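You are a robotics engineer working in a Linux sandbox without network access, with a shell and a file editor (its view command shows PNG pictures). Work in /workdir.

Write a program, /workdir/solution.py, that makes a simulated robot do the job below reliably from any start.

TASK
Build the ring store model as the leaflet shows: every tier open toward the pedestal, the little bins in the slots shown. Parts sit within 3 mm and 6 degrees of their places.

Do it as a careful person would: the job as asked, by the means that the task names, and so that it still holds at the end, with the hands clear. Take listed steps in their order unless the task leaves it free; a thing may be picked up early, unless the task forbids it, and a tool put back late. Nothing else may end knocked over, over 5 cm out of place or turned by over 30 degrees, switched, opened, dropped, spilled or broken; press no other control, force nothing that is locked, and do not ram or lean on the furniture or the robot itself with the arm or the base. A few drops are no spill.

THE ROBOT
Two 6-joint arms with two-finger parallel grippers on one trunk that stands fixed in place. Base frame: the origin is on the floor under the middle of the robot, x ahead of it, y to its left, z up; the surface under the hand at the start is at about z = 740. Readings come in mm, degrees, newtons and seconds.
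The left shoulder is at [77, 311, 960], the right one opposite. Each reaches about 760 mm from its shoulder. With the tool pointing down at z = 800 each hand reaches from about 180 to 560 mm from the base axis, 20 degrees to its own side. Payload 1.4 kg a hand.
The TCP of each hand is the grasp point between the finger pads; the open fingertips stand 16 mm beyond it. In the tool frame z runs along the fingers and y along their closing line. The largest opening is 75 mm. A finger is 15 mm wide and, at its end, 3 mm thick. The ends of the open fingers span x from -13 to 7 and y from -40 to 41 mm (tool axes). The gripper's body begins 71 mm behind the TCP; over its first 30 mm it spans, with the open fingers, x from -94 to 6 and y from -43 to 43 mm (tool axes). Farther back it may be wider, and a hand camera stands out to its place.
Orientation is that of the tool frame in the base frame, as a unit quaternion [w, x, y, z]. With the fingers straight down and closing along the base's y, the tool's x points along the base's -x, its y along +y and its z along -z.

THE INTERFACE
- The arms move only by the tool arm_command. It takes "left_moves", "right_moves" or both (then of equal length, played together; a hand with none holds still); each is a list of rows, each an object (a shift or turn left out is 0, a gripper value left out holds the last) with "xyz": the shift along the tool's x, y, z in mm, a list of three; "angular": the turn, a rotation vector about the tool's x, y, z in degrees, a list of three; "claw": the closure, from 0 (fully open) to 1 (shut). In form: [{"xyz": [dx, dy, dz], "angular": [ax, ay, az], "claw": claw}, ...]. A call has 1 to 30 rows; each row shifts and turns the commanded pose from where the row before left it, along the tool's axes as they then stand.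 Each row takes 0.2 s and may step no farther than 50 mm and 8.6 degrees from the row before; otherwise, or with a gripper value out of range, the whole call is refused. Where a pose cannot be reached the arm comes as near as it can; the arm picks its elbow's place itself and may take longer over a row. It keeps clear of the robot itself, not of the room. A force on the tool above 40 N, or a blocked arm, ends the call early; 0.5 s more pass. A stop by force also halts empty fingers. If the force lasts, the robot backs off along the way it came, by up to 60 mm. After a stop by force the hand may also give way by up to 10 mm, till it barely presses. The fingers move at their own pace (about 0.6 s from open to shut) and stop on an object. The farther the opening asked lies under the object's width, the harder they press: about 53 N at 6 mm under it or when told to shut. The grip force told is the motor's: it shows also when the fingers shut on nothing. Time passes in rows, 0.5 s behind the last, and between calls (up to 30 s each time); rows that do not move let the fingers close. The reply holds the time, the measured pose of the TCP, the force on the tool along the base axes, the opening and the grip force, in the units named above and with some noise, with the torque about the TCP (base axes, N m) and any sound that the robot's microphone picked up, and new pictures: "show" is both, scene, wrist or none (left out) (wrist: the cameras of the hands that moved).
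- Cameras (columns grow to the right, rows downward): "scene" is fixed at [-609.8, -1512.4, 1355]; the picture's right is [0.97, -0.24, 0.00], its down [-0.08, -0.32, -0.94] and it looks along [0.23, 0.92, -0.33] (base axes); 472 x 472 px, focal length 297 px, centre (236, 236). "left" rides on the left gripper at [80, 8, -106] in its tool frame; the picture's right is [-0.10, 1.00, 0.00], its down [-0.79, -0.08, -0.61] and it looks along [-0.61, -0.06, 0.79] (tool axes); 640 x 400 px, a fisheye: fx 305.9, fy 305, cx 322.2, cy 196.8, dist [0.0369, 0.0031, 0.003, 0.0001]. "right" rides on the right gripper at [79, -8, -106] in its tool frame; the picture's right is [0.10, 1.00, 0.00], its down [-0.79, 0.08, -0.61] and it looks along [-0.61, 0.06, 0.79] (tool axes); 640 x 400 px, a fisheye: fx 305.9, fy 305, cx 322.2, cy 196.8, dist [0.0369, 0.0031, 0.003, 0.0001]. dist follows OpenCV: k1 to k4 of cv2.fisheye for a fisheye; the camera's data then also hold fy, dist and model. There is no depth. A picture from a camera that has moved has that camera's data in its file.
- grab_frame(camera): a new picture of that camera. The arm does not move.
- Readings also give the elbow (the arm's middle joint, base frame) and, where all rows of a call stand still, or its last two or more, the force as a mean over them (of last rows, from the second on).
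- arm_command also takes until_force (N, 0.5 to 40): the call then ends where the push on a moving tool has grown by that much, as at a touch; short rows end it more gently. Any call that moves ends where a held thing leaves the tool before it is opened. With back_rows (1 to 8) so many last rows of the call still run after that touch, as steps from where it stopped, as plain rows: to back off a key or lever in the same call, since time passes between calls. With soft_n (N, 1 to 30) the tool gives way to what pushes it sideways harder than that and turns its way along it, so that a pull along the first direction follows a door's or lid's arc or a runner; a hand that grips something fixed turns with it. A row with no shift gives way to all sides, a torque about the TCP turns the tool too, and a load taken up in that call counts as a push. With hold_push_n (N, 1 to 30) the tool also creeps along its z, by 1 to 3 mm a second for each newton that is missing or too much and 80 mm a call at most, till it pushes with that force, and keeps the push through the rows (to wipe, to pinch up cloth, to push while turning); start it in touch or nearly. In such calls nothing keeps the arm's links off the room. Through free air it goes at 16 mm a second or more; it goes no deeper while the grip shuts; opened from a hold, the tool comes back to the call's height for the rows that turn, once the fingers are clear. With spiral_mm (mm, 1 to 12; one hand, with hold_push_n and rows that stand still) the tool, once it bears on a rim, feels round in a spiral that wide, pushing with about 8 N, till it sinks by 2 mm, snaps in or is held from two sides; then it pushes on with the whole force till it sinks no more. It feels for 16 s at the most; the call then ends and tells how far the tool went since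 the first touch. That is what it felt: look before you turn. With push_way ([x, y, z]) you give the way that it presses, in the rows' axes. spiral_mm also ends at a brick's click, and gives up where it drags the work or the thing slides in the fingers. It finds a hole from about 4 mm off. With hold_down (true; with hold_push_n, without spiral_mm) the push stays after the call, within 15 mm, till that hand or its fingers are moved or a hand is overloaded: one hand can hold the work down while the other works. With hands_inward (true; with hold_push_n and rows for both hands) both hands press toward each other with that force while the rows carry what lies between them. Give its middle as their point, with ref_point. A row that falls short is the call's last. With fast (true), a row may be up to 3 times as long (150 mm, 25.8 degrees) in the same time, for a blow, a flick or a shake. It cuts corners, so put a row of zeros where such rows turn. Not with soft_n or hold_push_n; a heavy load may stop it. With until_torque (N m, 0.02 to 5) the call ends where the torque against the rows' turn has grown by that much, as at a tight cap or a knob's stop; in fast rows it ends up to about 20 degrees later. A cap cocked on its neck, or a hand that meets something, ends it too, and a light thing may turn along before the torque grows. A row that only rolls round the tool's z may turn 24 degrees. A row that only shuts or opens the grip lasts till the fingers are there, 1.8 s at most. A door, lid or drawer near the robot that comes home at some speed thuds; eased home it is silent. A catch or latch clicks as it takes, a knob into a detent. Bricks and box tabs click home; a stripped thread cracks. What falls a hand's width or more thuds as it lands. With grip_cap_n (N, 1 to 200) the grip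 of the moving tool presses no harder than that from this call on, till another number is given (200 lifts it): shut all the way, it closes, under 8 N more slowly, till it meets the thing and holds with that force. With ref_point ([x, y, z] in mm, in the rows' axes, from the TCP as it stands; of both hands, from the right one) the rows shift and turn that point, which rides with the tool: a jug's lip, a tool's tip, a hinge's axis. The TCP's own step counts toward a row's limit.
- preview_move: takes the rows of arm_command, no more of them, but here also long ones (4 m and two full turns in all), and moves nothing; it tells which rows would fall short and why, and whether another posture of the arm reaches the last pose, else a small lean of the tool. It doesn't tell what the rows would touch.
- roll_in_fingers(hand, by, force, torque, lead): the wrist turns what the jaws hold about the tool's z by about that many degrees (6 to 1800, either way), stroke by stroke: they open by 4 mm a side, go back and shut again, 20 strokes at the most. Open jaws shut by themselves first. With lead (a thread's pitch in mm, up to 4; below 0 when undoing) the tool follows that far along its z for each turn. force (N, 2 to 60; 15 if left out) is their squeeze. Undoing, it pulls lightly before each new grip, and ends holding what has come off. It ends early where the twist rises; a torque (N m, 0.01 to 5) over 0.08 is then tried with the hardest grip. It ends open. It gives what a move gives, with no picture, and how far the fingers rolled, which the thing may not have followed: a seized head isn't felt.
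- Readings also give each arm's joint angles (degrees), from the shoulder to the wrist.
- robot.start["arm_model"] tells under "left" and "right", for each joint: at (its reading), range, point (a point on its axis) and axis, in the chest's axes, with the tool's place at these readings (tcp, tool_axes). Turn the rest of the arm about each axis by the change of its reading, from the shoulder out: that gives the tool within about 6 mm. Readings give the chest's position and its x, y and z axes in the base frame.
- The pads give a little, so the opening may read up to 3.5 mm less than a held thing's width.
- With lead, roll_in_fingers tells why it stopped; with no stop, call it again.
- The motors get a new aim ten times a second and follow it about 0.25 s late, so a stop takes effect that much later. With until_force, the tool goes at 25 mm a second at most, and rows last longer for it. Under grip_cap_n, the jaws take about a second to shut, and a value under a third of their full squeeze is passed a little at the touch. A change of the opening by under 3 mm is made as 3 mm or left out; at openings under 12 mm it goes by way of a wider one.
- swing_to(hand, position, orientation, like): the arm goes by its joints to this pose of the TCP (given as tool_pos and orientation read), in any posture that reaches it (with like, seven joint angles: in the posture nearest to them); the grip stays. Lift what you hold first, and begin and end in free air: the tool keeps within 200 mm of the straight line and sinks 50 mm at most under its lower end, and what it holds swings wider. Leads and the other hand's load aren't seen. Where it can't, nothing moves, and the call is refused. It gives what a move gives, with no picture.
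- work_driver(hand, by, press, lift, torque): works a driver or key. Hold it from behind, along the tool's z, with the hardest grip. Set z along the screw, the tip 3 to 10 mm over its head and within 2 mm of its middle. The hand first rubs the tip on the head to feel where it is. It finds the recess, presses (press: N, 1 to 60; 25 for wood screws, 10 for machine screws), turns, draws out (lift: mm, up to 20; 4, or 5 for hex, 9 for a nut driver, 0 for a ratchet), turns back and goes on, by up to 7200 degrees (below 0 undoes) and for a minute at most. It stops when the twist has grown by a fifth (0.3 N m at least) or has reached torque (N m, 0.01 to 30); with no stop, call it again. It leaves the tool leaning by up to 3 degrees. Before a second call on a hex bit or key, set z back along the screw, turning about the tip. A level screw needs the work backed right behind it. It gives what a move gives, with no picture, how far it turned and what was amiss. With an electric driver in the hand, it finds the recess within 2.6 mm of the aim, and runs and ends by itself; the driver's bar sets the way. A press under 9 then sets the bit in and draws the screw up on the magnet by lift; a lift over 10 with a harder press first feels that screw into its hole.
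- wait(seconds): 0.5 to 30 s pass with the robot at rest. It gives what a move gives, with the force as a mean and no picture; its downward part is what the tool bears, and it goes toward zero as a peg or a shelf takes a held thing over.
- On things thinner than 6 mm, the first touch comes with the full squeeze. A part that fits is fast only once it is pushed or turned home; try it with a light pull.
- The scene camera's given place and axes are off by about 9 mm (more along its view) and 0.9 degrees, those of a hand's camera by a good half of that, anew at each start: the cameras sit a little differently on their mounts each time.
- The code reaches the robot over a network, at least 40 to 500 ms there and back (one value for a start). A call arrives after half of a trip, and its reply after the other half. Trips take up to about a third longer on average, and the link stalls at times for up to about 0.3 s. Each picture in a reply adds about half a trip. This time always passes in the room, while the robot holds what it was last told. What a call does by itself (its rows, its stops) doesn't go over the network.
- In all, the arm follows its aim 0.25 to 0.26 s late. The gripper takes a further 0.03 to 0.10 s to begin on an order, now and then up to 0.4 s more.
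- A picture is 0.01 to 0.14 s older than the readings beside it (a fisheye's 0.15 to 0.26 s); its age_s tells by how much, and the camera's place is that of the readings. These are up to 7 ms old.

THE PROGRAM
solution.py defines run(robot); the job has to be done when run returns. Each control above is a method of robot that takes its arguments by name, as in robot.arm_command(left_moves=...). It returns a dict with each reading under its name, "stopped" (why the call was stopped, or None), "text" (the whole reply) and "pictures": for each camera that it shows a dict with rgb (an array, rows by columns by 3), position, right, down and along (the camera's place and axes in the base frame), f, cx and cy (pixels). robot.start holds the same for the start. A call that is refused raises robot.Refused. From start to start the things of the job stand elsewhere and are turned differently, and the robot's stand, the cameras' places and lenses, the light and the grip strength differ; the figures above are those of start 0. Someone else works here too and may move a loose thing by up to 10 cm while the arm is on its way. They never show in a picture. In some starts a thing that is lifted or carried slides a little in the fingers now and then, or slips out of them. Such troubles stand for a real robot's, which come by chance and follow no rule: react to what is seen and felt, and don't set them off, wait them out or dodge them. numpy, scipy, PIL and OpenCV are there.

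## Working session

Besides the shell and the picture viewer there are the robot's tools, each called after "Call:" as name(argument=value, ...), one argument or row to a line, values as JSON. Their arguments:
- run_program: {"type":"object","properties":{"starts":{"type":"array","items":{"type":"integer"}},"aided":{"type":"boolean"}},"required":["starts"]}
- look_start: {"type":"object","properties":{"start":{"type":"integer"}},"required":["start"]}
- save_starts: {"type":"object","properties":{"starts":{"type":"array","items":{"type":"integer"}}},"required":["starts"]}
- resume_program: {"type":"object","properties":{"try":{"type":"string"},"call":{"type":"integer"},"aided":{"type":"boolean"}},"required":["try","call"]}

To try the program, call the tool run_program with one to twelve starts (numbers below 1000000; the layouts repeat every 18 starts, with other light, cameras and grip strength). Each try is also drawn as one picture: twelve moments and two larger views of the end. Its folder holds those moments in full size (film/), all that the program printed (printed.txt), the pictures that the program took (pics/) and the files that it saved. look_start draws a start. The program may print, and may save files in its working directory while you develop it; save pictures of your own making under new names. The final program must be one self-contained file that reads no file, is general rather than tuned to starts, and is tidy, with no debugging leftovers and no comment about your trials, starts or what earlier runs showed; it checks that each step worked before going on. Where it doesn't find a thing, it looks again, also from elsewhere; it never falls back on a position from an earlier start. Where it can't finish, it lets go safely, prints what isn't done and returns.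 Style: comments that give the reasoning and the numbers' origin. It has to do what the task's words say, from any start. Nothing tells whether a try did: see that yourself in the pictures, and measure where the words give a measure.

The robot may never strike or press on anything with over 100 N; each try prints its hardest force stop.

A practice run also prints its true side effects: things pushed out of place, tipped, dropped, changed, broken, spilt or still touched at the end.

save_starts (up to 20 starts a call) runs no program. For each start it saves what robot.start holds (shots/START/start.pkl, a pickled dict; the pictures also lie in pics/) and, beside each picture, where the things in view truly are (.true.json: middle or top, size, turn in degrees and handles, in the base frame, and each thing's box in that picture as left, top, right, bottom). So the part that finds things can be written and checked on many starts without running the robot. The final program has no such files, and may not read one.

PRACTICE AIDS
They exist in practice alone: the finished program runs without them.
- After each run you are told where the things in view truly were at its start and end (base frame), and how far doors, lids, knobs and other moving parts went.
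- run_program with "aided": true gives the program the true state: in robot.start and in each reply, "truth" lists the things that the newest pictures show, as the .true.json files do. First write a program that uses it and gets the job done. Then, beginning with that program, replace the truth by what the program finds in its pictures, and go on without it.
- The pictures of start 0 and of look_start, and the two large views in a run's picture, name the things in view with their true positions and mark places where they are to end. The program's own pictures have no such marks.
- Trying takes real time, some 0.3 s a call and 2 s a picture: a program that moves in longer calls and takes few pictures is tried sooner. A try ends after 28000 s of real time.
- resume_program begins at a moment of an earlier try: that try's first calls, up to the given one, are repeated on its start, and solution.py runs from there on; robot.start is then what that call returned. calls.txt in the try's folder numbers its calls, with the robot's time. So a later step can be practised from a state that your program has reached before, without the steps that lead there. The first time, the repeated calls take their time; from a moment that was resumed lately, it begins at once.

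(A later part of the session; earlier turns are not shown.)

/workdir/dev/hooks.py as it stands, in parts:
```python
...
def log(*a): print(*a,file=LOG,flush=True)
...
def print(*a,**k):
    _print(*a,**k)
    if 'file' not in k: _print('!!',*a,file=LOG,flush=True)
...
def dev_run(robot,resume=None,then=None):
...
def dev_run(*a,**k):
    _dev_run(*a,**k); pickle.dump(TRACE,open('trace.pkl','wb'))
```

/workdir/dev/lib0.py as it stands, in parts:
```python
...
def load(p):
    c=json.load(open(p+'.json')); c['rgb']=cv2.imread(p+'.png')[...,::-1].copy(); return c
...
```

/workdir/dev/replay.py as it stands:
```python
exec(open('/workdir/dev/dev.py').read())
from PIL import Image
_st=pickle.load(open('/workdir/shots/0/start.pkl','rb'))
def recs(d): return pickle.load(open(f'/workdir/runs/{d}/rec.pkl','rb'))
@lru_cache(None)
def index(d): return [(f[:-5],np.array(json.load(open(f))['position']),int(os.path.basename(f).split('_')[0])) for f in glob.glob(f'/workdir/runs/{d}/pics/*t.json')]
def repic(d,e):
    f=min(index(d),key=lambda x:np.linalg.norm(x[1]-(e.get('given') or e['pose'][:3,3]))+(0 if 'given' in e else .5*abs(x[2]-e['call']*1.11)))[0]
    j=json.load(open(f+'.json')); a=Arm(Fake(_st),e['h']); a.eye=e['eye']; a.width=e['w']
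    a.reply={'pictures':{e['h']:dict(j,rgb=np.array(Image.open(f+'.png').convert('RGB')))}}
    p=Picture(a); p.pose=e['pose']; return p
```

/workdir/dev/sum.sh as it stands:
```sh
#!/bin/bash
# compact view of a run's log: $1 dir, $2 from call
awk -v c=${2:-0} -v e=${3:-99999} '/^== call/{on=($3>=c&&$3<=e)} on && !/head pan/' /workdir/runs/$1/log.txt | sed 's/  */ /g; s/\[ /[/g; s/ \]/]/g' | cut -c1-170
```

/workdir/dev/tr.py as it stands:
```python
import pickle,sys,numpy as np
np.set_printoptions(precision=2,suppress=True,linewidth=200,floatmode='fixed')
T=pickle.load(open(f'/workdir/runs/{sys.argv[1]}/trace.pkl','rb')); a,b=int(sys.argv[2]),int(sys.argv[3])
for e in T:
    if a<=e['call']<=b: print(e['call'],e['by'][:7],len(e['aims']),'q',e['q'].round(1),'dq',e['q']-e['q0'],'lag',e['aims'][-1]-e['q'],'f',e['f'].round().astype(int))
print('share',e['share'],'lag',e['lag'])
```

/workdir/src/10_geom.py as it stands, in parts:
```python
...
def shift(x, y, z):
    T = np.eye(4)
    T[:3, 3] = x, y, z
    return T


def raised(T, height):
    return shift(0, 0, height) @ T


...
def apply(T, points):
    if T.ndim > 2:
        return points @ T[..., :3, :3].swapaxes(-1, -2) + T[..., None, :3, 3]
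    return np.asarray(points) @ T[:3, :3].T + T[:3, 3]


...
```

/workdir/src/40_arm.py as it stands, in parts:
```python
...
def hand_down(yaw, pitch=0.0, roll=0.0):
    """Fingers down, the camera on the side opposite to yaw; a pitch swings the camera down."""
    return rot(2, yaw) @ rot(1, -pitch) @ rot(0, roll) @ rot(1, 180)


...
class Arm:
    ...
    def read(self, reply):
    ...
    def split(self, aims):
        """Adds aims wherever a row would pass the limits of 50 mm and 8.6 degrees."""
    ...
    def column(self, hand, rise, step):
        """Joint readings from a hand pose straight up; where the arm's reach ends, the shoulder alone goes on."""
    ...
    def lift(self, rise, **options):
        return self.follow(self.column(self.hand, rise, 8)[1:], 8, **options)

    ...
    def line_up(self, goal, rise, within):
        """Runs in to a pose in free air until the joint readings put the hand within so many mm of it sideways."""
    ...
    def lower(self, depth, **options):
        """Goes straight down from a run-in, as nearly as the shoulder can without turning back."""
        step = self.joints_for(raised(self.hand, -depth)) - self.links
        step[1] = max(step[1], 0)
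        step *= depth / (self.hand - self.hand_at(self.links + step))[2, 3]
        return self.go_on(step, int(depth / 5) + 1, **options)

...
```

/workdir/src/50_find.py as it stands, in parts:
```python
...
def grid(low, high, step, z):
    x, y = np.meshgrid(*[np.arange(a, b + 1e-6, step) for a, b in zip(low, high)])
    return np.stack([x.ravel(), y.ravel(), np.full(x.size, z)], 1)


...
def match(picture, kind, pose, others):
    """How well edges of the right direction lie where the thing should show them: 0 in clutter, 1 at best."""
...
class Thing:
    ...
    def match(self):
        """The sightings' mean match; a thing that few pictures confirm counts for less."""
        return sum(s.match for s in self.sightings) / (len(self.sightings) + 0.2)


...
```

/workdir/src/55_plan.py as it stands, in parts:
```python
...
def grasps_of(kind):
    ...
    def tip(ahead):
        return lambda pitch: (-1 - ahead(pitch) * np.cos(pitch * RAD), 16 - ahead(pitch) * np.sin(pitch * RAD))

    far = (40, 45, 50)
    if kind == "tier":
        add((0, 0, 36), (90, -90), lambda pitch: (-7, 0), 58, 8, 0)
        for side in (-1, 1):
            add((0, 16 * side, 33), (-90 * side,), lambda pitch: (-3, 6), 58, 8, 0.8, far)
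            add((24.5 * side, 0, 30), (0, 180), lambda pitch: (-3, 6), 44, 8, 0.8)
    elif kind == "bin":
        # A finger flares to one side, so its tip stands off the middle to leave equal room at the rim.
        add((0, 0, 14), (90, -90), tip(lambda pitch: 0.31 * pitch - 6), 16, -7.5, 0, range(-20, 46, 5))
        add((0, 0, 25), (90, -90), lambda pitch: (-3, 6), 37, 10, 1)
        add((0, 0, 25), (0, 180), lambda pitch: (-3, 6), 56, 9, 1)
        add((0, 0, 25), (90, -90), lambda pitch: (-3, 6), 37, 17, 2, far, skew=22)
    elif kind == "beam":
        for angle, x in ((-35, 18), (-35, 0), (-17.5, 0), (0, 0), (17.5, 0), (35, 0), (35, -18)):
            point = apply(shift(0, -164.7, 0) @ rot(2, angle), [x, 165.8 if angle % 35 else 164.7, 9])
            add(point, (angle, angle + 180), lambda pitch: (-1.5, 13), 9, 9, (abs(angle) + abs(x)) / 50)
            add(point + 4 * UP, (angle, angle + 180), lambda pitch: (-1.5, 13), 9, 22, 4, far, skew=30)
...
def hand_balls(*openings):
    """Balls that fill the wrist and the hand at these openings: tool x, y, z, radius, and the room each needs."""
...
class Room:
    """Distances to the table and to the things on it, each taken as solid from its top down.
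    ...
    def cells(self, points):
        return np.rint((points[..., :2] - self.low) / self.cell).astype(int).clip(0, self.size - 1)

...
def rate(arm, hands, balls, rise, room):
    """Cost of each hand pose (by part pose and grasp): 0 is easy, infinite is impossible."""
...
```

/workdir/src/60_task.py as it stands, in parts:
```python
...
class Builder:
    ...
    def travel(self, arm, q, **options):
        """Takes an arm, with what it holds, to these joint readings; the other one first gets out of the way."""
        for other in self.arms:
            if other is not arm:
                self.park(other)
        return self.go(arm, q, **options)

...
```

```bash
cd /workdir && cat > dev/stat.py <<'E'
import sys,re,glob,pickle
for d in sorted(sum([glob.glob(f'/workdir/runs/{a}*') for a in sys.argv[1:]],[])):
    L=open(d+'/log.txt').read().split('== call ')[1:]; out=[]
    try: T=pickle.load(open(d+'/trace.pkl','rb'))
    except Exception: continue
    starts=[int(b.split()[0]) for b in L]+[10**6]
    for b,a,e in zip(L,starts,starts[1:]):
        h=b.split('\n')[0]; m=re.match(r'\d+ real \d+ (.*?) \[.*\] (\S+) cost (\S+) -> (.*)',h)
        n=len(re.findall(r'\n  sight',b)); rel=len(re.findall(r' rel ',b))
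        down=sum(1 for t,u in zip(T[1:],T) if a<t['call']<=e and t['by']=='go_on' and t['load'] and u['by']!='go_on')
        g=re.sub(r'y-?\d+','',m[2]); s=re.findall(r'Setback: (.*)\.',b)
        out.append(f"{a}:{m[1][:2]}{'>' if m[4].startswith('[') else ''}{g}"+(f'/p{n//2}' if n>3 else '')+(f'/d{down}' if down>1 else '')+(f'/r{rel}' if rel>2*down+3 else '')+('!' if s else ''))
    print(d.split('/')[-1],' '.join(out))
E
python dev/stat.py 027 025_start3; dev/sum.sh 027_start6 0 | awk '/^== call/{on=/beam/} on' | cut -c1-130
```

```text
025_start3 24:tiLw58p10 42:tiRw58p25 61:tiLw58p25 80:biRw16p15 97:biRw16p30 117:tiLw58p10 139:tiRw44p10 156:tiLw44p30! 164:tiLw44p30 178:biRw16p15 196:biRw16p30 210:tiLw58p-10 227:ti>Lw58p0 239:tiLw58p35 257:ti>Lw44p40 271:tiLw58p30 285:biRw16p-5/p4! 300:biRw16p15 314:bi>Rw16p5 329:biRw16p30/d2 351:bi>Rw56p25 362:biRw16p35/d2 379:beLw9p20 394:siRw59p20/d2 418:peRw31p10 436:fiLw18p20/d3
027_start5 24:tiRw58p10 41:tiRw58p-10 56:tiRw44p20 71:biRw16p10 84:biRw16p10 99:tiLw44p25 116:tiRw44p40 139:tiRw44p30 157:biRw16p25 172:biRw16p0 186:tiLw44p25 203:tiRw44p0 219:tiRw44p20 234:biRw16p25 249:biRw16p40 264:bi>Rw16p-15/p4! 279:bi>Lw16p25 294:biRw16p15 309:be>Lw9p10 323:beRw9p-10/d6/r18!
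027_start6 24:tiLw58p10! 32:tiLw58p10 49:tiLw58p35/r6 76:tiRw44p40 98:biRw16p15 114:biRw16p30/d4 145:tiLw58p0 161:tiLw58p40/p2 184:tiLw44p30 207:biRw16p20/d2 229:biRw16p25 244:tiLw58p-10 263:ti>Lw58p10 276:tiRw58p25! 302:tiRw58p45! 324:tiRw44p20 349:ti>Lw58p10 364:tiRw58p35/p2 388:bi>Rw16p0 402:biRw16p30 424:bi>Rw16p-5/p4! 439:bi>Rw16p-20/p4! 461:bi>Rw56p0 473:biRw16p30/d2 494:bi>Rw56p30 506:biRw16p30/d2 524:beLw9p20 539:siRw59p20/d4 575:peRw31p10 603:fiRw18p10! 617:fi>Rw26p20 630:fi>Rw48p35 643:fiRw48p10
027_start7 24:fi>Rw18p20 36:tiLw58p10 52:tiLw58p20/d2 73:tiLw58p25 87:biRw16p10 105:biRw16p25 119:tiLw58p10/d2 143:tiLw58p20 160:tiRw58p0 178:biRw16p25 193:biRw16p5 211:tiLw58p-10 227:ti>Lw58p-20 240:tiLw58p25 259:ti>Lw44p-10 270:tiRw58p20 287:biRw16p25 300:biLw16p-20/p4! 314:biLw16p40/d6/r18! 392:biRw16p25! 416:biRw16p5! 440:biRw16p40! 463:biRw16p-15/p4! 482:biRw16p-15/p4! 497:biRw16p15! 517:biRw16p-5/p4! 538:bi>Rw56p10 551:bi>Rw56p10 562:bi>Rw56p10 573:bi>Rw56p10 584:bi>Rw56p10 595:bi>Rw56p10 606:bi>Rw56p10 618:bi>Rw56p10 629:bi>Rw56p10 640:bi>Rw56p10 651:bi>Rw56p10 662:bi>Rw56p10 673:bi>Rw56p10 684:bi>Rw56p10
027_start8 24:tiLw58p10 42:tiLw58p20 59:tiLw58p25 78:biRw16p10 93:biLw16p25 108:tiLw44p10 124:tiLw44p25 139:tiRw44p30 157:biRw16p30 173:biRw16p10 185:tiLw44p10 208:tiLw44p30 225:ti>Lw58p40 239:tiRw58p20 254:biRw16p25/p2 273:biLw16p-20/p4! 288:bi>Rw16p5 301:biLw16p25 318:bi>Rw16p-20/p4! 340:biLw16p-20/p4! 355:biLw16p-10/p4! 377:bi>Rw37p-30 388:biLw16p25 404:beLw9p25/d7/r23!
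== call 524 real 816 beam [594. 286. -90.] Lw9y35p20 cost 1.3 -> beam 
 sight 0.79 moved [-2.7 -3.4 -1.4 0.7]
 sight 0.79 moved [-1.5 -1. -0.2 -0.3]
 grip 0 8.3 31.4
 532 rel [5.4 -3.7 33.3 -1.4 1.3 -0.1] site [-2.9 -0.5 4.4] 0.74 load 0.83 [0. -0.5 -0.1] f [10. -5. 1.]
 535 rel [1.3 2.1 16.7 1. -0.8 0.3] site [-4.2 -1.4 -0.3] 0.73 load 0.82 [0.1 -0.3 0.] f [1. 1. 2.]
 536 rel [-0.5 -0.2 0.6 0.1 0.1 0.3] site [-3.5 -2.3 -1.] 0.73 load 0.86 [0. -0.2 -0.1] f [-7. 5. 1.]
 grip 27 27.4 0.0
 sits True [0.7 0.1 0.2] [-0.2 -0.4 0.1 0.1] site 0.72
```

```bash
cd /workdir && dev/sum.sh 027_start8 273 273; dev/sum.sh 027_start8 355 355;  python dev/tr.py 027_start8 274 282 | cut -c1-170
```

```text
== call 273 real 447 bin [230. -39. 72.] Lw16y-90p-20 cost 1.3 -> bin 3 of the left tower 
 sight 0.89 moved [1.4 1.4 2.4 -0.5]
 sight 0.89 moved [-0.7 0.9 -0.5 0.]
 sight 0.90 moved [1.3 -0.4 0.6 0.1]
 sight 0.89 moved [-1.2 0.6 -0.4 -0.]
 sight 0.90 moved [0.1 0.7 0.4 0.1]
 sight 0.89 moved [0.1 -0. -0.4 -0.1]
 sight 0.90 moved [0. 0.3 0.6 0.1]
 sight 0.89 moved [-0.2 0.5 -0.5 -0.1]
!! Setback: the fingers do not get round the bin.
== call 355 real 559 bin [216. -30. 71.] Lw16y-90p-10 cost 3.9 -> bin 3 of the left tower 
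 sight 0.88 moved [-0.1 0. 0.8 -0.1]
 sight 0.88 moved [-0.4 -1. -1.4 0.1]
 sight 0.88 moved [-0.2 0.2 1.1 -0.]
 sight 0.88 moved [0.6 -0.4 -1.2 0.1]
 sight 0.88 moved [-0. 0.5 0.8 -0.1]
 sight 0.86 moved [-0.5 -0.7 -0.7 0.]
 sight 0.88 moved [-0.7 0.5 0.6 0.2]
 sight 0.87 moved [0.5 -0.8 -0.7 -0.]
!! Setback: the fingers do not get round the bin.
 cand bin [218. -30. 740. 71.] 0.81 n4 0s
 cand bin on its left [219. -32. 740. 72.] 0.58 n4 0s
 cand bin on its back [206. -28. 740. -21.] 0.46 n4 1s
 cand bin upside down [222. -29. 740. 70.] 0.69 n4 0s
 seek bin 377 -> ('bin', array([218., -30., 740., 71.]), 0.81)
274 follow 28 q [-47.60  15.60  82.60  80.50  92.90  -5.20] dq [-84.66 -30.30  25.24  12.74 -22.67 -70.31] lag [-0.48 -1.20  0.72  0.61 -0.83 -1.14] f [ 5 -4  2]
275 follow 25 q [54.40 58.00 60.60 77.50 78.50 35.90] dq [102.96  42.43 -21.57  -4.08 -12.62  32.90] lag [-0.22  1.29 -0.07 -0.50 -0.50  0.84] f [0 0 2]
276 run_in 11 q [53.90 59.50 62.90 73.40 79.00 35.60] dq [-0.56  1.47  2.34 -4.14  0.51 -0.30] lag [ 0.39  1.72 -0.00 -0.57  0.37  0.72] f [0 1 3]
277 run_in 9 q [53.30 60.50 62.10 74.30 78.70 34.50] dq [-0.58  1.02 -0.82  0.93 -0.32 -1.10] lag [ 0.43  1.85 -0.10 -0.44  0.45  0.94] f [1 1 2]
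278 go_on 7 q [53.40 61.80 62.70 72.30 78.70 34.60] dq [ 0.09  1.30  0.60 -2.07  0.02  0.10] lag [ 0.36  4.05  0.43 -2.99  0.42  0.86] f [ 0  3 10]
279 follow 7 q [53.00 58.60 60.60 78.50 78.60 34.60] dq [-0.38 -3.24 -2.10  6.22 -0.11  0.00] lag [-0.08  1.66 -0.65 -0.07 -0.88  0.93] f [ 1 -1  1]
280 run_in 10 q [53.00 61.00 61.70 74.70 78.30 34.60] dq [ 0.04  2.43  1.10 -3.82 -0.31  0.00] lag [ 0.54  1.53  0.32 -0.57  0.71  0.87] f [0 1 2]
281 go_on 7 q [53.20 62.30 61.90 73.10 78.50 34.90] dq [ 0.13  1.28  0.21 -1.58  0.23  0.29] lag [ 0.43  3.65  1.15 -3.43  0.47  0.60] f [ 0  2 10]
282 follow 7 q [53.50 58.10 61.10 78.50 78.50 34.20] dq [ 0.29 -4.24 -0.81  5.42 -0.00 -0.70] lag [ 0.32  2.13 -0.97  0.06 -0.68 -0.28] f [0 0 2]
share [-0.37 -0.01 -0.07 -0.11 -0.15 -0.31] lag [ 0.26 -0.26  0.89 -1.37 -0.14  0.44]
```

View /workdir/runs/027_start8/m/273.jpg

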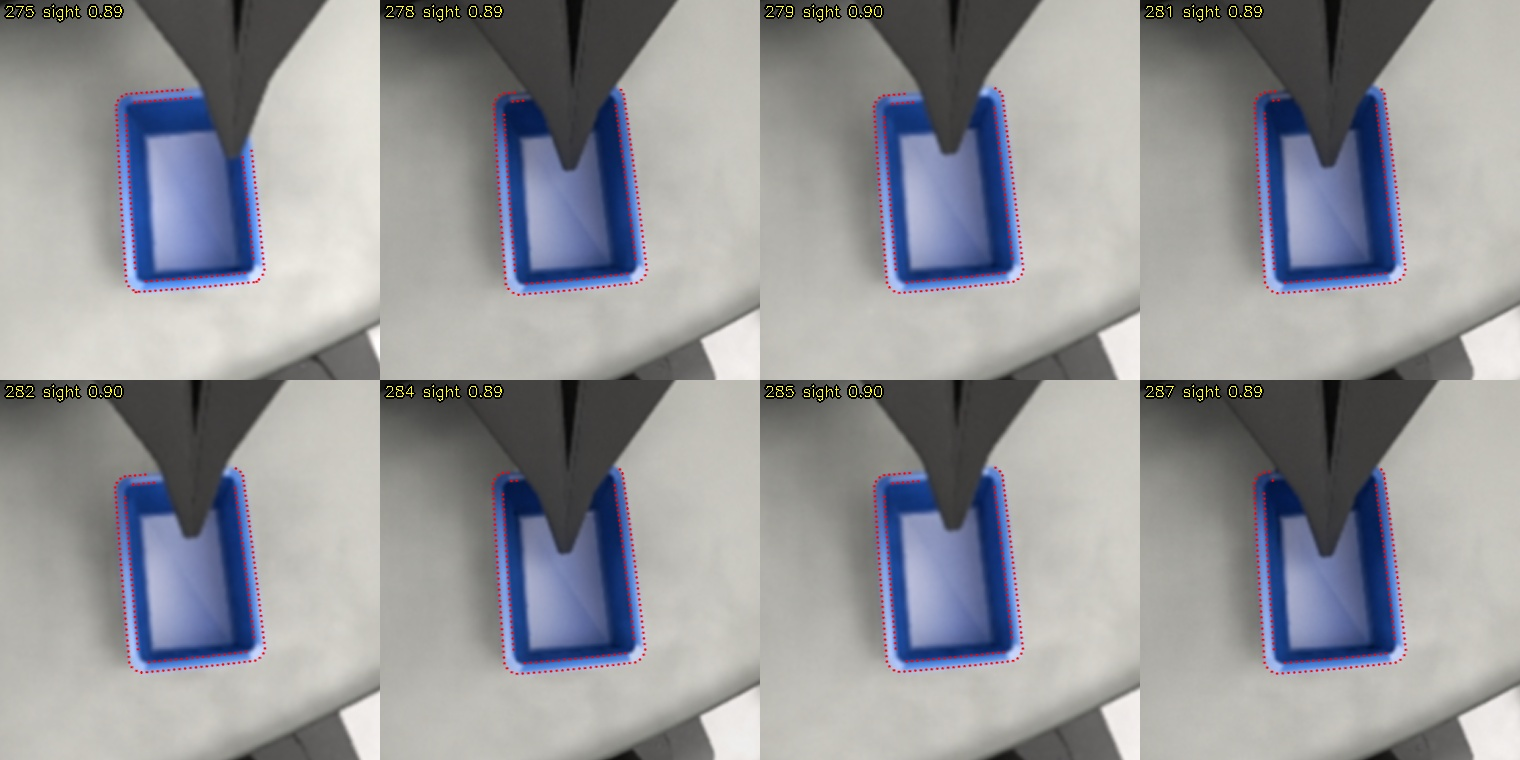

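```bash
cd /workdir && cat > /tmp/a.py <<'E'
exec(open('/workdir/dev/replay.py').read())
np.set_printoptions(suppress=True,precision=1,linewidth=150)
for d,cs in (('027_start8',(278,281,324,360)),('027_start7',(305,468,522)),('027_start6',(429,444)),('027_start5',(269,)),('025_start3',(290,)),('027_start8',(84,179,294))):
    R=[e for e in recs(d) if e['tag']=='sight']
    for c in cs:
        e=min(R,key=lambda e:abs(e['call']-c-.1)); 
        i=R.index(e)
        for e in R[i:i+2]:
            hand=e['pose']@inverse(e['eye']); k,T,_=e['things'][e['i']]; H=inverse(T)@hand
            if e['off']==4: print(d,e['call'],k,T[:2,3],'tip',apply(H,[-1,0,16]),'pitch',round(np.arcsin(-H[2,0])/RAD),'zaxis',hand[:3,2],'w',e['w'])
E
python /tmp/a.py
```

```text
027_start8 278 bin [229.  -37.7] tip [-1.5 -9.3 26.7] pitch -20 zaxis [-0.3  0.1 -0.9] w 0.0
027_start8 281 bin [228.7 -37. ] tip [ -1.6 -10.1  27.4] pitch -20 zaxis [-0.3  0.1 -0.9] w 0.0
027_start8 325 bin [226.5 -35.2] tip [ 2.  -7.7 27.2] pitch -21 zaxis [-0.3  0.1 -0.9] w 0.0
027_start8 361 bin [216.1 -30.9] tip [ 1.3 -8.3 21.9] pitch -10 zaxis [-0.2  0.1 -1. ] w 0.0
027_start7 307 bin [235.3 -51.9] tip [-1.2 -5.5 27.4] pitch -22 zaxis [-0.3 -0.2 -0.9] w 0.0
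027_start7 470 bin [ 357.  -492.1] tip [ 0.5 -9.1 26.4] pitch -15 zaxis [-0.1  0.2 -1. ] w 0.0
027_start7 525 bin [ 324.4 -461.6] tip [-0.1 -6.6 20.6] pitch -5 zaxis [-0.   0.1 -1. ] w 0.6
027_start6 432 bin [ 267.9 -171.6] tip [-2.2 -5.7 20.2] pitch -5 zaxis [-0.1  0.  -1. ] w 0.0
027_start6 446 bin [ 266.5 -171. ] tip [-0.4 -6.3 27.3] pitch -21 zaxis [-0.3  0.2 -0.9] w 0.0
027_start5 272 bin [ 238.1 -167.8] tip [ 0.1 -8.1 25.3] pitch -15 zaxis [-0.3 -0.1 -1. ] w 1.0
025_start3 290 bin [ 370.9 -223.3] tip [ 0.5 -7.4 21.4] pitch -5 zaxis [-0.1  0.  -1. ] w 0.0
027_start8 82 bin [ 271.4 -486.5] tip [-0.7 -1.1 14.3] pitch 9 zaxis [ 0.  -0.2 -1. ] w 0.0
027_start8 176 bin [ 515.7 -339.9] tip [ 1.2 -3.3 15.1] pitch 10 zaxis [ 0.1 -0.2 -1. ] w 0.0
027_start8 293 bin [ 284.1 -394.4] tip [ 0.2 -3.7 15.7] pitch 5 zaxis [ 0.1 -0.1 -1. ] w 0.0
```

```bash
cd /workdir && cat > solution.py <<'E'
exec(open('/workdir/dev/hooks.py').read())
def then(b):
    a=b.arms[0]; room=Room(b.things)
    for pitch,roll in ((0,0),(-15,0),(-25,0),(-35,0),(-45,0),(25,0),(40,0),(0,20),(0,30),(0,40)):
        P=grid((230,150),(620,600),20,TABLE_Z+20); H=np.array([shift(*p)@hand_down(y,pitch,roll)@shift(0,0,-16) for p in P for y in range(0,360,20)])
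        balls=hand_balls(0).copy(); balls[:,3]+=12
        c=rate(a,H[:,None],balls[None],30,Room(b.things,cell=4.0) if 0 else None)[:,0]
        W=apply(H,balls[:,:3]); i,j=np.moveaxis(room.cells(W),-1,0); low=W[...,2]<TABLE_Z+110
        free=np.where(low,room.across[i,j,1]-balls[:,3],99).min(1); c+=np.where(free>0,0,np.inf)+np.linalg.norm(H[:,:2,3]-[400,400],axis=1)/1000
        k=c.argmin()
        if c[k]==np.inf: log('none',pitch,roll); continue
        h=H[k]; b.travel(a,a.column(h,60,4)[-1],opening=0); a.line_up(raised(h,25),25,3); z0=apply(a.hand,[-1,0,16])[2]
        out=[]
        for n in range(12):
            a.lower(5); out.append((round(apply(a.hand,[-1,0,16])[2]-TABLE_Z,1),round(a.force[2])))
            if a.force[2]>13: break
        E=a.hand; log(pitch,roll,'pitch',round(np.arcsin(-E[2,0])/RAD,1),'roll',round(np.arcsin(E[2,1])/RAD,1),[(float(x),f) for x,f in out[-5:]]); a.lift(50)
def run(robot): dev_run(robot,'/workdir/runs/027_start7/st/538.pkl',then)
E
sed -i 's#027_start7/st/538.pkl#027_start8/st/404.pkl#' solution.py
```

```text
(no output)
```

Call:
resume_program(
  try="027_start8",
  call=404,
)

```text
start 8: the program ran to its end; ended at 1414 s after 142 calls; force stops 0; side effects: none; picture: runs/028_start8/film.png
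truly, at the start (base frame, mm): model base middle [433.0, 30.0, 751.0], turned -89.0 degrees; rack tier middle [247.0, 243.0, 762.0], turned -87.0 degrees; rack tier middle [238.0, 57.0, 762.0], turned -95.0 degrees; rack tier middle [252.0, 473.0, 762.0], turned 95.0 degrees; model bin middle [444.0, -166.0, 755.0], turned -2.0 degrees; model bin middle [253.0, -192.0, 755.0], turned 1.0 degrees; rack tier middle [349.0, 226.0, 762.0], turned -161.0 degrees; rack tier middle [376.0, 337.0, 762.0], turned 36.0 degrees; rack tier middle [335.0, 435.0, 762.0], turned -105.0 degrees; model bin middle [289.0, -392.0, 755.0], turned 45.0 degrees; model bin middle [363.0, -236.0, 755.0], turned 107.0 degrees; rack tier middle [263.0, 347.0, 762.0], turned 83.0 degrees; rack tier middle [674.0, 263.0, 762.0], turned 71.0 degrees; rack tier middle [432.0, 480.0, 762.0], turned -38.0 degrees; model bin middle [232.0, -40.0, 755.0], turned -107.0 degrees; model bin middle [279.0, -483.0, 755.0], turned -166.0 degrees
truly, at the end (base frame, mm): model base middle [433.0, 30.0, 751.0], turned -89.0 degrees; rack tier middle [477.0, -50.0, 815.0], turned -125.0 degrees; rack tier middle [502.0, 31.0, 854.0], turned -89.0 degrees; rack tier middle [502.0, 30.0, 815.0], turned -89.0 degrees; model bin middle [474.0, -49.0, 850.0], turned -127.0 degrees; model bin middle [474.0, 109.0, 772.0], turned 126.0 degrees; rack tier middle [476.0, 111.0, 776.0], turned -54.0 degrees; rack tier middle [476.0, 111.0, 815.0], turned -54.0 degrees; rack tier middle [477.0, -51.0, 776.0], turned -124.0 degrees; model bin middle [499.0, 31.0, 850.0], turned 91.0 degrees; model bin middle [499.0, 31.0, 811.0], turned 91.0 degrees; rack tier middle [476.0, 111.0, 854.0], turned -54.0 degrees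; rack tier middle [477.0, -51.0, 854.0], turned -125.0 degrees; rack tier middle [502.0, 30.0, 776.0], turned -89.0 degrees; model bin middle [474.0, 110.0, 850.0], turned -54.0 degrees; model bin middle [474.0, -50.0, 772.0], turned -125.0 degrees
calls 546 real 444 missing ['beam', 'sign', 'pedestal']
```

```bash
cd /workdir && cat runs/028_start8/log.txt | cut -c1-150
```

```text
0 0 pitch -0.1 roll 0.4 [(5.0, 2), (1.9, 5), (1.8, 8), (1.8, 10), (1.9, 14)]
-15 0 pitch -17.1 roll 1.3 [(4.8, 4), (4.8, 5), (4.8, 8), (4.5, 9), (4.6, 13)]
-25 0 pitch -26.4 roll 0.3 [(8.6, 3), (5.3, 5), (5.1, 8), (5.1, 11), (5.2, 14)]
-35 0 pitch -38.0 roll 0.7 [(8.3, 3), (6.2, 6), (6.3, 9), (6.4, 11), (6.3, 14)]
-45 0 pitch -45.3 roll 1.0 [(23.4, 2), (19.5, 4), (19.2, 8), (18.8, 11), (19.0, 17)]
25 0 pitch 24.6 roll 0.6 [(10.6, 3), (6.1, 3), (4.0, 6), (3.6, 12), (3.5, 16)]
40 0 pitch 40.2 roll -1.3 [(10.5, 3), (5.2, 4), (4.9, 9), (4.5, 13), (4.2, 18)]
0 20 pitch -2.2 roll 21.3 [(5.4, 3), (2.8, 4), (2.7, 9), (2.7, 12), (2.5, 15)]
0 30 pitch -2.9 roll 32.2 [(6.4, 3), (3.2, 5), (3.1, 9), (3.1, 13), (2.9, 16)]
0 40 pitch -2.1 roll 42.5 [(9.7, 4), (3.9, 4), (3.3, 7), (3.6, 11), (3.2, 14)]
!! calls 546 real 444 missing ['beam', 'sign', 'pedestal']
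```

```bash
cd /workdir && sed -i 's/return lambda pitch: (-1 - ahead(pitch) \* np.cos/return lambda pitch: (-1 + ahead(pitch) * np.cos/; s/16, -7.5, 0, range(-20, 46, 5))/16, -7.5, 0, range(-15, 46, 5))/' src/55_plan.py && dev/sum.sh 027_start7 314 440 | cut -c1-135 | grep -v "sight 0.[5-9]"
```

```text
== call 314 real 515 bin [226. -61. 117.] Lw16y90p40 cost 1.4 -> bin 3 of the left tower 
 grip 28 10.2 0.0
 322 rel [4. 1.4 63.9 -0.4 -0.8 -0.] site [0.1 -3.8 -1.2] 0.63 load 0.61 [2.5 1.1 -0.5] f [0. -1. 2.]
 328 rel [2.8 -0.2 25.6 0.6 -2.2 0.5] site [-1.6 -4.1 -1.3] 0.62 load 0.70 [0.7 0.2 -1.1] f [0. 1. 3.]
 335 rel [2.6 -6.4 16.5 -1.5 -1.4 0.2] site [-1.2 -4.2 -1.] 0.62 load 0.71 [0.3 0.4 -1.3] f [1. 0. 3.]
 342 rel [-0.1 3.8 31.2 3.1 -0.8 -0.] site [-1.8 -3.5 -0.9] 0.62 load 0.75 [0.1 0.7 -1.3] f [1. -0. 4.]
 349 rel [2.3 -3.1 21.4 0. -1.3 0.6] site [-1.3 -4.4 -0.7] 0.63 load 0.75 [-0.2 0.9 -1.3] f [0. 1. 2.]
 351 rel [1.6 -1.8 24.2 -1. -0.5 0.4] site [-1.9 -3.8 -0.7] 0.61 load 0.76 [-0.1 0.5 -0.] f [1. 1. 1.]
 352 rel [1.1 -1.7 0.1 -0.3 -0.7 0.9] site [-1.8 -4.8 -1.1] 0.61 load 0.69 [0.1 -0.1 -0.3] f [0. -0. 4.]
 355 rel [-0.1 -2.1 24.5 -0.3 -0. 0.7] site [-1.5 -3.6 -0.4] 0.57 load 0.73 [0.3 -0. 0.3] f [-0. 1. 2.]
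 356 rel [-1.7 -1. 2.7 0.4 -0. 0.8] site [-1.8 -3.9 -0.8] 0.60 load 0.73 [-0. 0.1 0.] f [0. -0. 3.]
 364 rel [4. -4.2 15.3 -1.4 -0.2 1.] site [-1.4 -3.5 -0.4] 0.57 load 0.73 [0.3 0.3 -0.7] f [-0. 0. 3.]
 368 rel [2.4 -0.7 27.1 0.2 -0.1 0.5] site [-1.4 -2.9 -0.3] 0.56 load 0.76 [0.2 0.1 -0.2] f [1. 1. 2.]
 369 rel [1.5 0. 12.1 2.1 0.5 0.2] site [-3.6 -1.9 -1.1] 0.58 load 0.74 [0.2 -0.2 -0.1] f [2. -4. 10.]
 370 rel [1.1 1.6 11.3 4.1 1.1 -0.2] site [-4. -3.1 -2.] 0.58 load 0.73 [0. -0. -0.5] f [0. -4. 14.]
 375 rel [-2.3 -2.9 23.2 -0. 1.1 -0.2] site [-1.4 -3.2 -0.7] 0.58 load 0.73 [0.1 0.2 -0.6] f [0. 2. 2.]
 376 rel [-2.9 -3.3 2.8 0.7 1.3 -0.7] site [-1.3 -3.7 -0.7] 0.61 load 0.70 [0.1 -0.1 0.] f [2. -1. 5.]
 381 rel [0.9 -1.5 26.3 0.2 0.3 -0.1] site [-1.4 -3.4 -0.3] 0.58 load 0.73 [0.1 0.3 -0.1] f [0. 0. 2.]
 382 rel [-0.4 -0.9 3.6 0.6 0.5 -0.2] site [-1.8 -3.7 -0.9] 0.59 load 0.72 [-0. 0.2 -0.] f [1. -1. 5.]
 383 rel [-0.3 -1.1 3.8 1.5 0.7 -0.4] site [-2.2 -3.8 -1.3] 0.59 load 0.71 [0.1 -0. 0.] f [2. -2. 8.]
!! Setback: the bin does not go home.
 grip 1.0 0.0 20.3
== call 392 real 714 bin [317. 202. 165.] Rw16y-90p25 cost 0.4 -> bin 3 of the right tower 
 grip 28 16.0 0.1
!! Setback: the model does not show where it was.
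 grip 1.0 0.0 19.4
== call 416 real 749 bin [322. -465. 29.] Rw16y-90p5 cost 0.6 -> bin 3 of the right tower 
 grip 28 18.6 0.1
 423 rel [4.1 1.2 64. -0. 0.6 0.5] site [-2.5 0.8 1.1] 0.56 load 0.71 [-0.3 0.1 0.2] f [11. 5. 2.]
!! Setback: the model does not show where it was.
 grip 1.0 0.0 0.1
== call 440 real 783 bin [322. -462. 30.] Rw16y-90p40 cost 1.0 -> bin 3 of the left tower 
 grip 28 10.2 0.1
!! Setback: the model does not show where it was.
 grip 1.0 0.0 0.0
```

```bash
cd /workdir && dev/sum.sh 027_start7 259 300 | cut -c1-135 | grep -v "sight 0.[5-9]"; python dev/tr.py 027_start7 320 343 | cut -c1-170
```

```text
== call 259 real 441 tier [235. 216. -11.] Lw44y0p-10 cost 2.1 -> [260. 200. -15.] 
 sight 0.48 moved [-0.7 0.2 0.6 -0.2]
 grip 0 43.5 16.5
 grip 60 59.5 0.1
== call 270 real 453 tier [260. 200. -15.] Rw58y90p20 cost 0.1 -> tier 3 of the right tower 
 grip 0 57.3 15.7
 280 rel [-0.4 3.1 42.9 -0.5 -0.4 -1.1] site [1.7 -1.1 -0.1] 0.62 load 0.56 [0.4 -0.4 -0.] f [-5. -3. 0.]
 283 rel [-1. 1. 8.9 0.1 0.9 -0.2] site [1.3 -1.4 0.6] 0.61 load 0.61 [0. -0. -0.1] f [-1. -2. 2.]
 284 rel [0.5 0.8 -0.1 -0.1 -0. 0.] site [1.2 -2. 0.7] 0.61 load 0.61 [-0. -0. 0.1] f [-2. -3. 4.]
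 grip 74 74.2 0.0
 sits True [1.4 -0.5 0.3] [0.5 1.2 -0.5 -0.1] site 0.66
== call 287 real 475 bin [578. -311. 161.] Rw16y-90p25 cost 0.3 -> bin 3 of the middle tower 
 grip 28 14.7 0.0
 294 rel [1.7 -0.4 60.6 0.2 -0.2 -0.] site [-0.1 2. 0.7] 0.66 load 0.72 [-0.3 0. -0.5] f [8. 6. 1.]
 296 rel [-0.6 -0.6 27.4 0. 0.1 -0.1] site [-1. 2.5 1.1] 0.65 load 0.66 [0.3 -0.3 0.1] f [2. 0. 3.]
 297 rel [0.2 -0.4 0.6 -0.5 0.4 -0.1] site [-0.4 3.6 0.9] 0.64 load 0.56 [0.4 -0.6 -0.2] f [1. 1. 6.]
 grip 1.0 0.0 0.0
 sits True [2.4 0.1 0.2] [-2.2 -0.6 0.1 -0.1] site 0.66
== call 300 real 498 bin [238. -50. 115.] Lw16y-90p-20 cost 0.9 -> bin 3 of the left tower 
!! Setback: the fingers do not get round the bin.
320 follow 4 q [  52.30   44.50   92.40   54.90   49.00 -102.30] dq [-0.06 -2.26 -1.45  4.44  0.23 -0.01] lag [ 0.20 -1.44 -0.59  0.33  0.79  0.31] f [ 1  0 -3]
321 follow 38 q [ 39.80  33.00  77.80  60.40 126.80  71.50] dq [-12.42 -11.49 -14.59   5.50  77.79 173.81] lag [-0.45  0.76  1.35 -1.30  1.05  0.39] f [ 0 -1  2]
323 run_in 9 q [ 40.50  34.20  82.90  54.80 129.10  71.30] dq [ 0.60  1.21  5.10 -5.61  2.26 -0.20] lag [ 0.22  1.95  1.35 -1.80 -0.97  0.77] f [0 1 6]
324 run_in 8 q [ 40.50  34.90  84.40  53.00 127.20  71.80] dq [ 0.03  0.68  1.52 -1.77 -1.87  0.49] lag [ 0.17  1.41  0.64 -0.96 -0.73  0.74] f [0 0 2]
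325 run_in 9 q [ 40.30  35.10  83.30  54.20 125.50  72.10] dq [-0.16  0.19 -1.13  1.18 -1.71  0.30] lag [ 0.29  0.98  1.52 -1.79  0.93  0.47] f [0 0 3]
326 run_in 8 q [ 40.30  34.40  84.40  53.10 126.20  71.40] dq [ 0.02 -0.76  1.05 -1.11  0.70 -0.70] lag [ 0.34  1.41  0.77 -0.97  1.20  1.00] f [0 0 2]
327 run_in 8 q [ 40.40  34.60  84.00  53.50 126.90  71.90] dq [ 0.04  0.22 -0.34  0.44  0.72  0.49] lag [ 0.37  1.23  0.90 -1.09  1.13  0.80] f [0 2 3]
328 seat 1 q [ 40.40  34.60  84.00  53.40 127.00  71.90] dq [ 0.03  0.03  0.02 -0.10  0.08  0.00] lag [ 0.34  1.20  0.88 -1.00  1.04  0.80] f [0 1 3]
329 run_in 11 q [ 40.40  35.40  80.40  58.20 127.80  71.00] dq [-0.03  0.76 -3.65  4.78  0.82 -0.90] lag [ 0.18  1.76  1.81 -2.59 -0.08  0.87] f [ 1 -2  7]
330 run_in 8 q [ 40.20  35.40  81.50  56.20 127.90  71.00] dq [-0.16 -0.00  1.08 -2.02  0.09  0.00] lag [ 0.17  2.12  1.40 -1.82 -1.11  0.93] f [1 1 6]
331 run_in 9 q [ 40.10  36.70  81.60  55.60 126.10  71.40] dq [-0.15  1.29  0.09 -0.60 -1.78  0.40] lag [ 0.29  1.05  1.20 -0.95 -0.07  0.59] f [0 0 3]
332 run_in 9 q [ 40.30  35.00  81.10  56.90 127.80  70.80] dq [ 0.24 -1.67 -0.44  1.34  1.68 -0.61] lag [ 0.12  2.32  1.49 -1.68 -1.50  0.98] f [1 0 4]
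333 run_in 8 q [ 40.10  35.60  80.90  56.90 127.10  70.90] dq [-0.26  0.58 -0.24 -0.02 -0.68  0.10] lag [ 0.29  2.15  1.79 -1.75 -1.55  1.05] f [ 2 -1  8]
334 run_in 8 q [ 40.10  36.40  82.00  55.60 124.00  71.30] dq [ 0.01  0.79  1.17 -1.28 -3.12  0.40] lag [ 0.36  1.48  0.79 -0.55  1.17  0.79] f [ 0 -1  3]
335 seat 1 q [ 40.10  36.40  82.20  55.40 124.00  71.30] dq [ 0.01  0.00  0.13 -0.21  0.01  0.00] lag [ 0.35  1.48  0.66 -0.34  1.16  0.78] f [1 0 3]
336 run_in 11 q [ 40.10  36.00  79.20  58.90 127.30  70.60] dq [ 0.02 -0.33 -2.95  3.51  3.28 -0.70] lag [ 0.06  2.08  1.85 -2.01 -1.84  0.76] f [0 0 8]
337 run_in 8 q [ 39.70  35.90  80.10  57.70 126.10  70.10] dq [-0.39 -0.11  0.85 -1.24 -1.20 -0.49] lag [ 0.18  2.45  1.51 -1.56 -2.40  1.14] f [ 1 -1  9]
338 run_in 8 q [ 39.60  37.10  80.70  56.90 122.20  70.60] dq [-0.16  1.17  0.61 -0.77 -3.88  0.49] lag [ 0.39  1.48  0.80 -0.63  0.93  0.89] f [1 1 2]
339 run_in 9 q [ 39.80  37.20  79.80  58.00 123.70  70.90] dq [ 0.21  0.10 -0.89  1.11  1.50  0.30] lag [ 0.36  1.02  1.30 -1.15  1.15  0.54] f [0 0 2]
340 run_in 9 q [ 39.80  37.00  79.60  58.10 124.80  70.60] dq [-0.00 -0.19 -0.18  0.12  1.10 -0.30] lag [ 0.43  0.81  1.52 -1.26  1.06  0.57] f [1 1 3]
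341 run_in 8 q [ 40.10  35.50  80.00  58.40 127.10  70.10] dq [ 0.36 -1.51  0.35  0.26  2.28 -0.49] lag [ 0.15  2.02  1.30 -1.58 -0.78  0.95] f [ 1 -2  6]
342 seat 1 q [ 40.10  35.80  80.50  57.40 127.10  70.10] dq [-0.02  0.32  0.56 -0.96  0.00 -0.01] lag [ 0.17  1.70  0.74 -0.62 -0.79  0.96] f [1 0 4]
343 run_in 11 q [ 39.80  36.70  77.60  61.10 125.70  69.50] dq [-0.31  0.88 -2.92  3.69 -1.39 -0.60] lag [-0.08  2.04  1.91 -2.78 -1.32  1.00] f [ 1 -3  9]
share [-0.44 -0.06 -0.07 -0.24 -0.10 -0.30] lag [ 0.16 -0.65  0.44 -0.28  0.05 -0.16]
```

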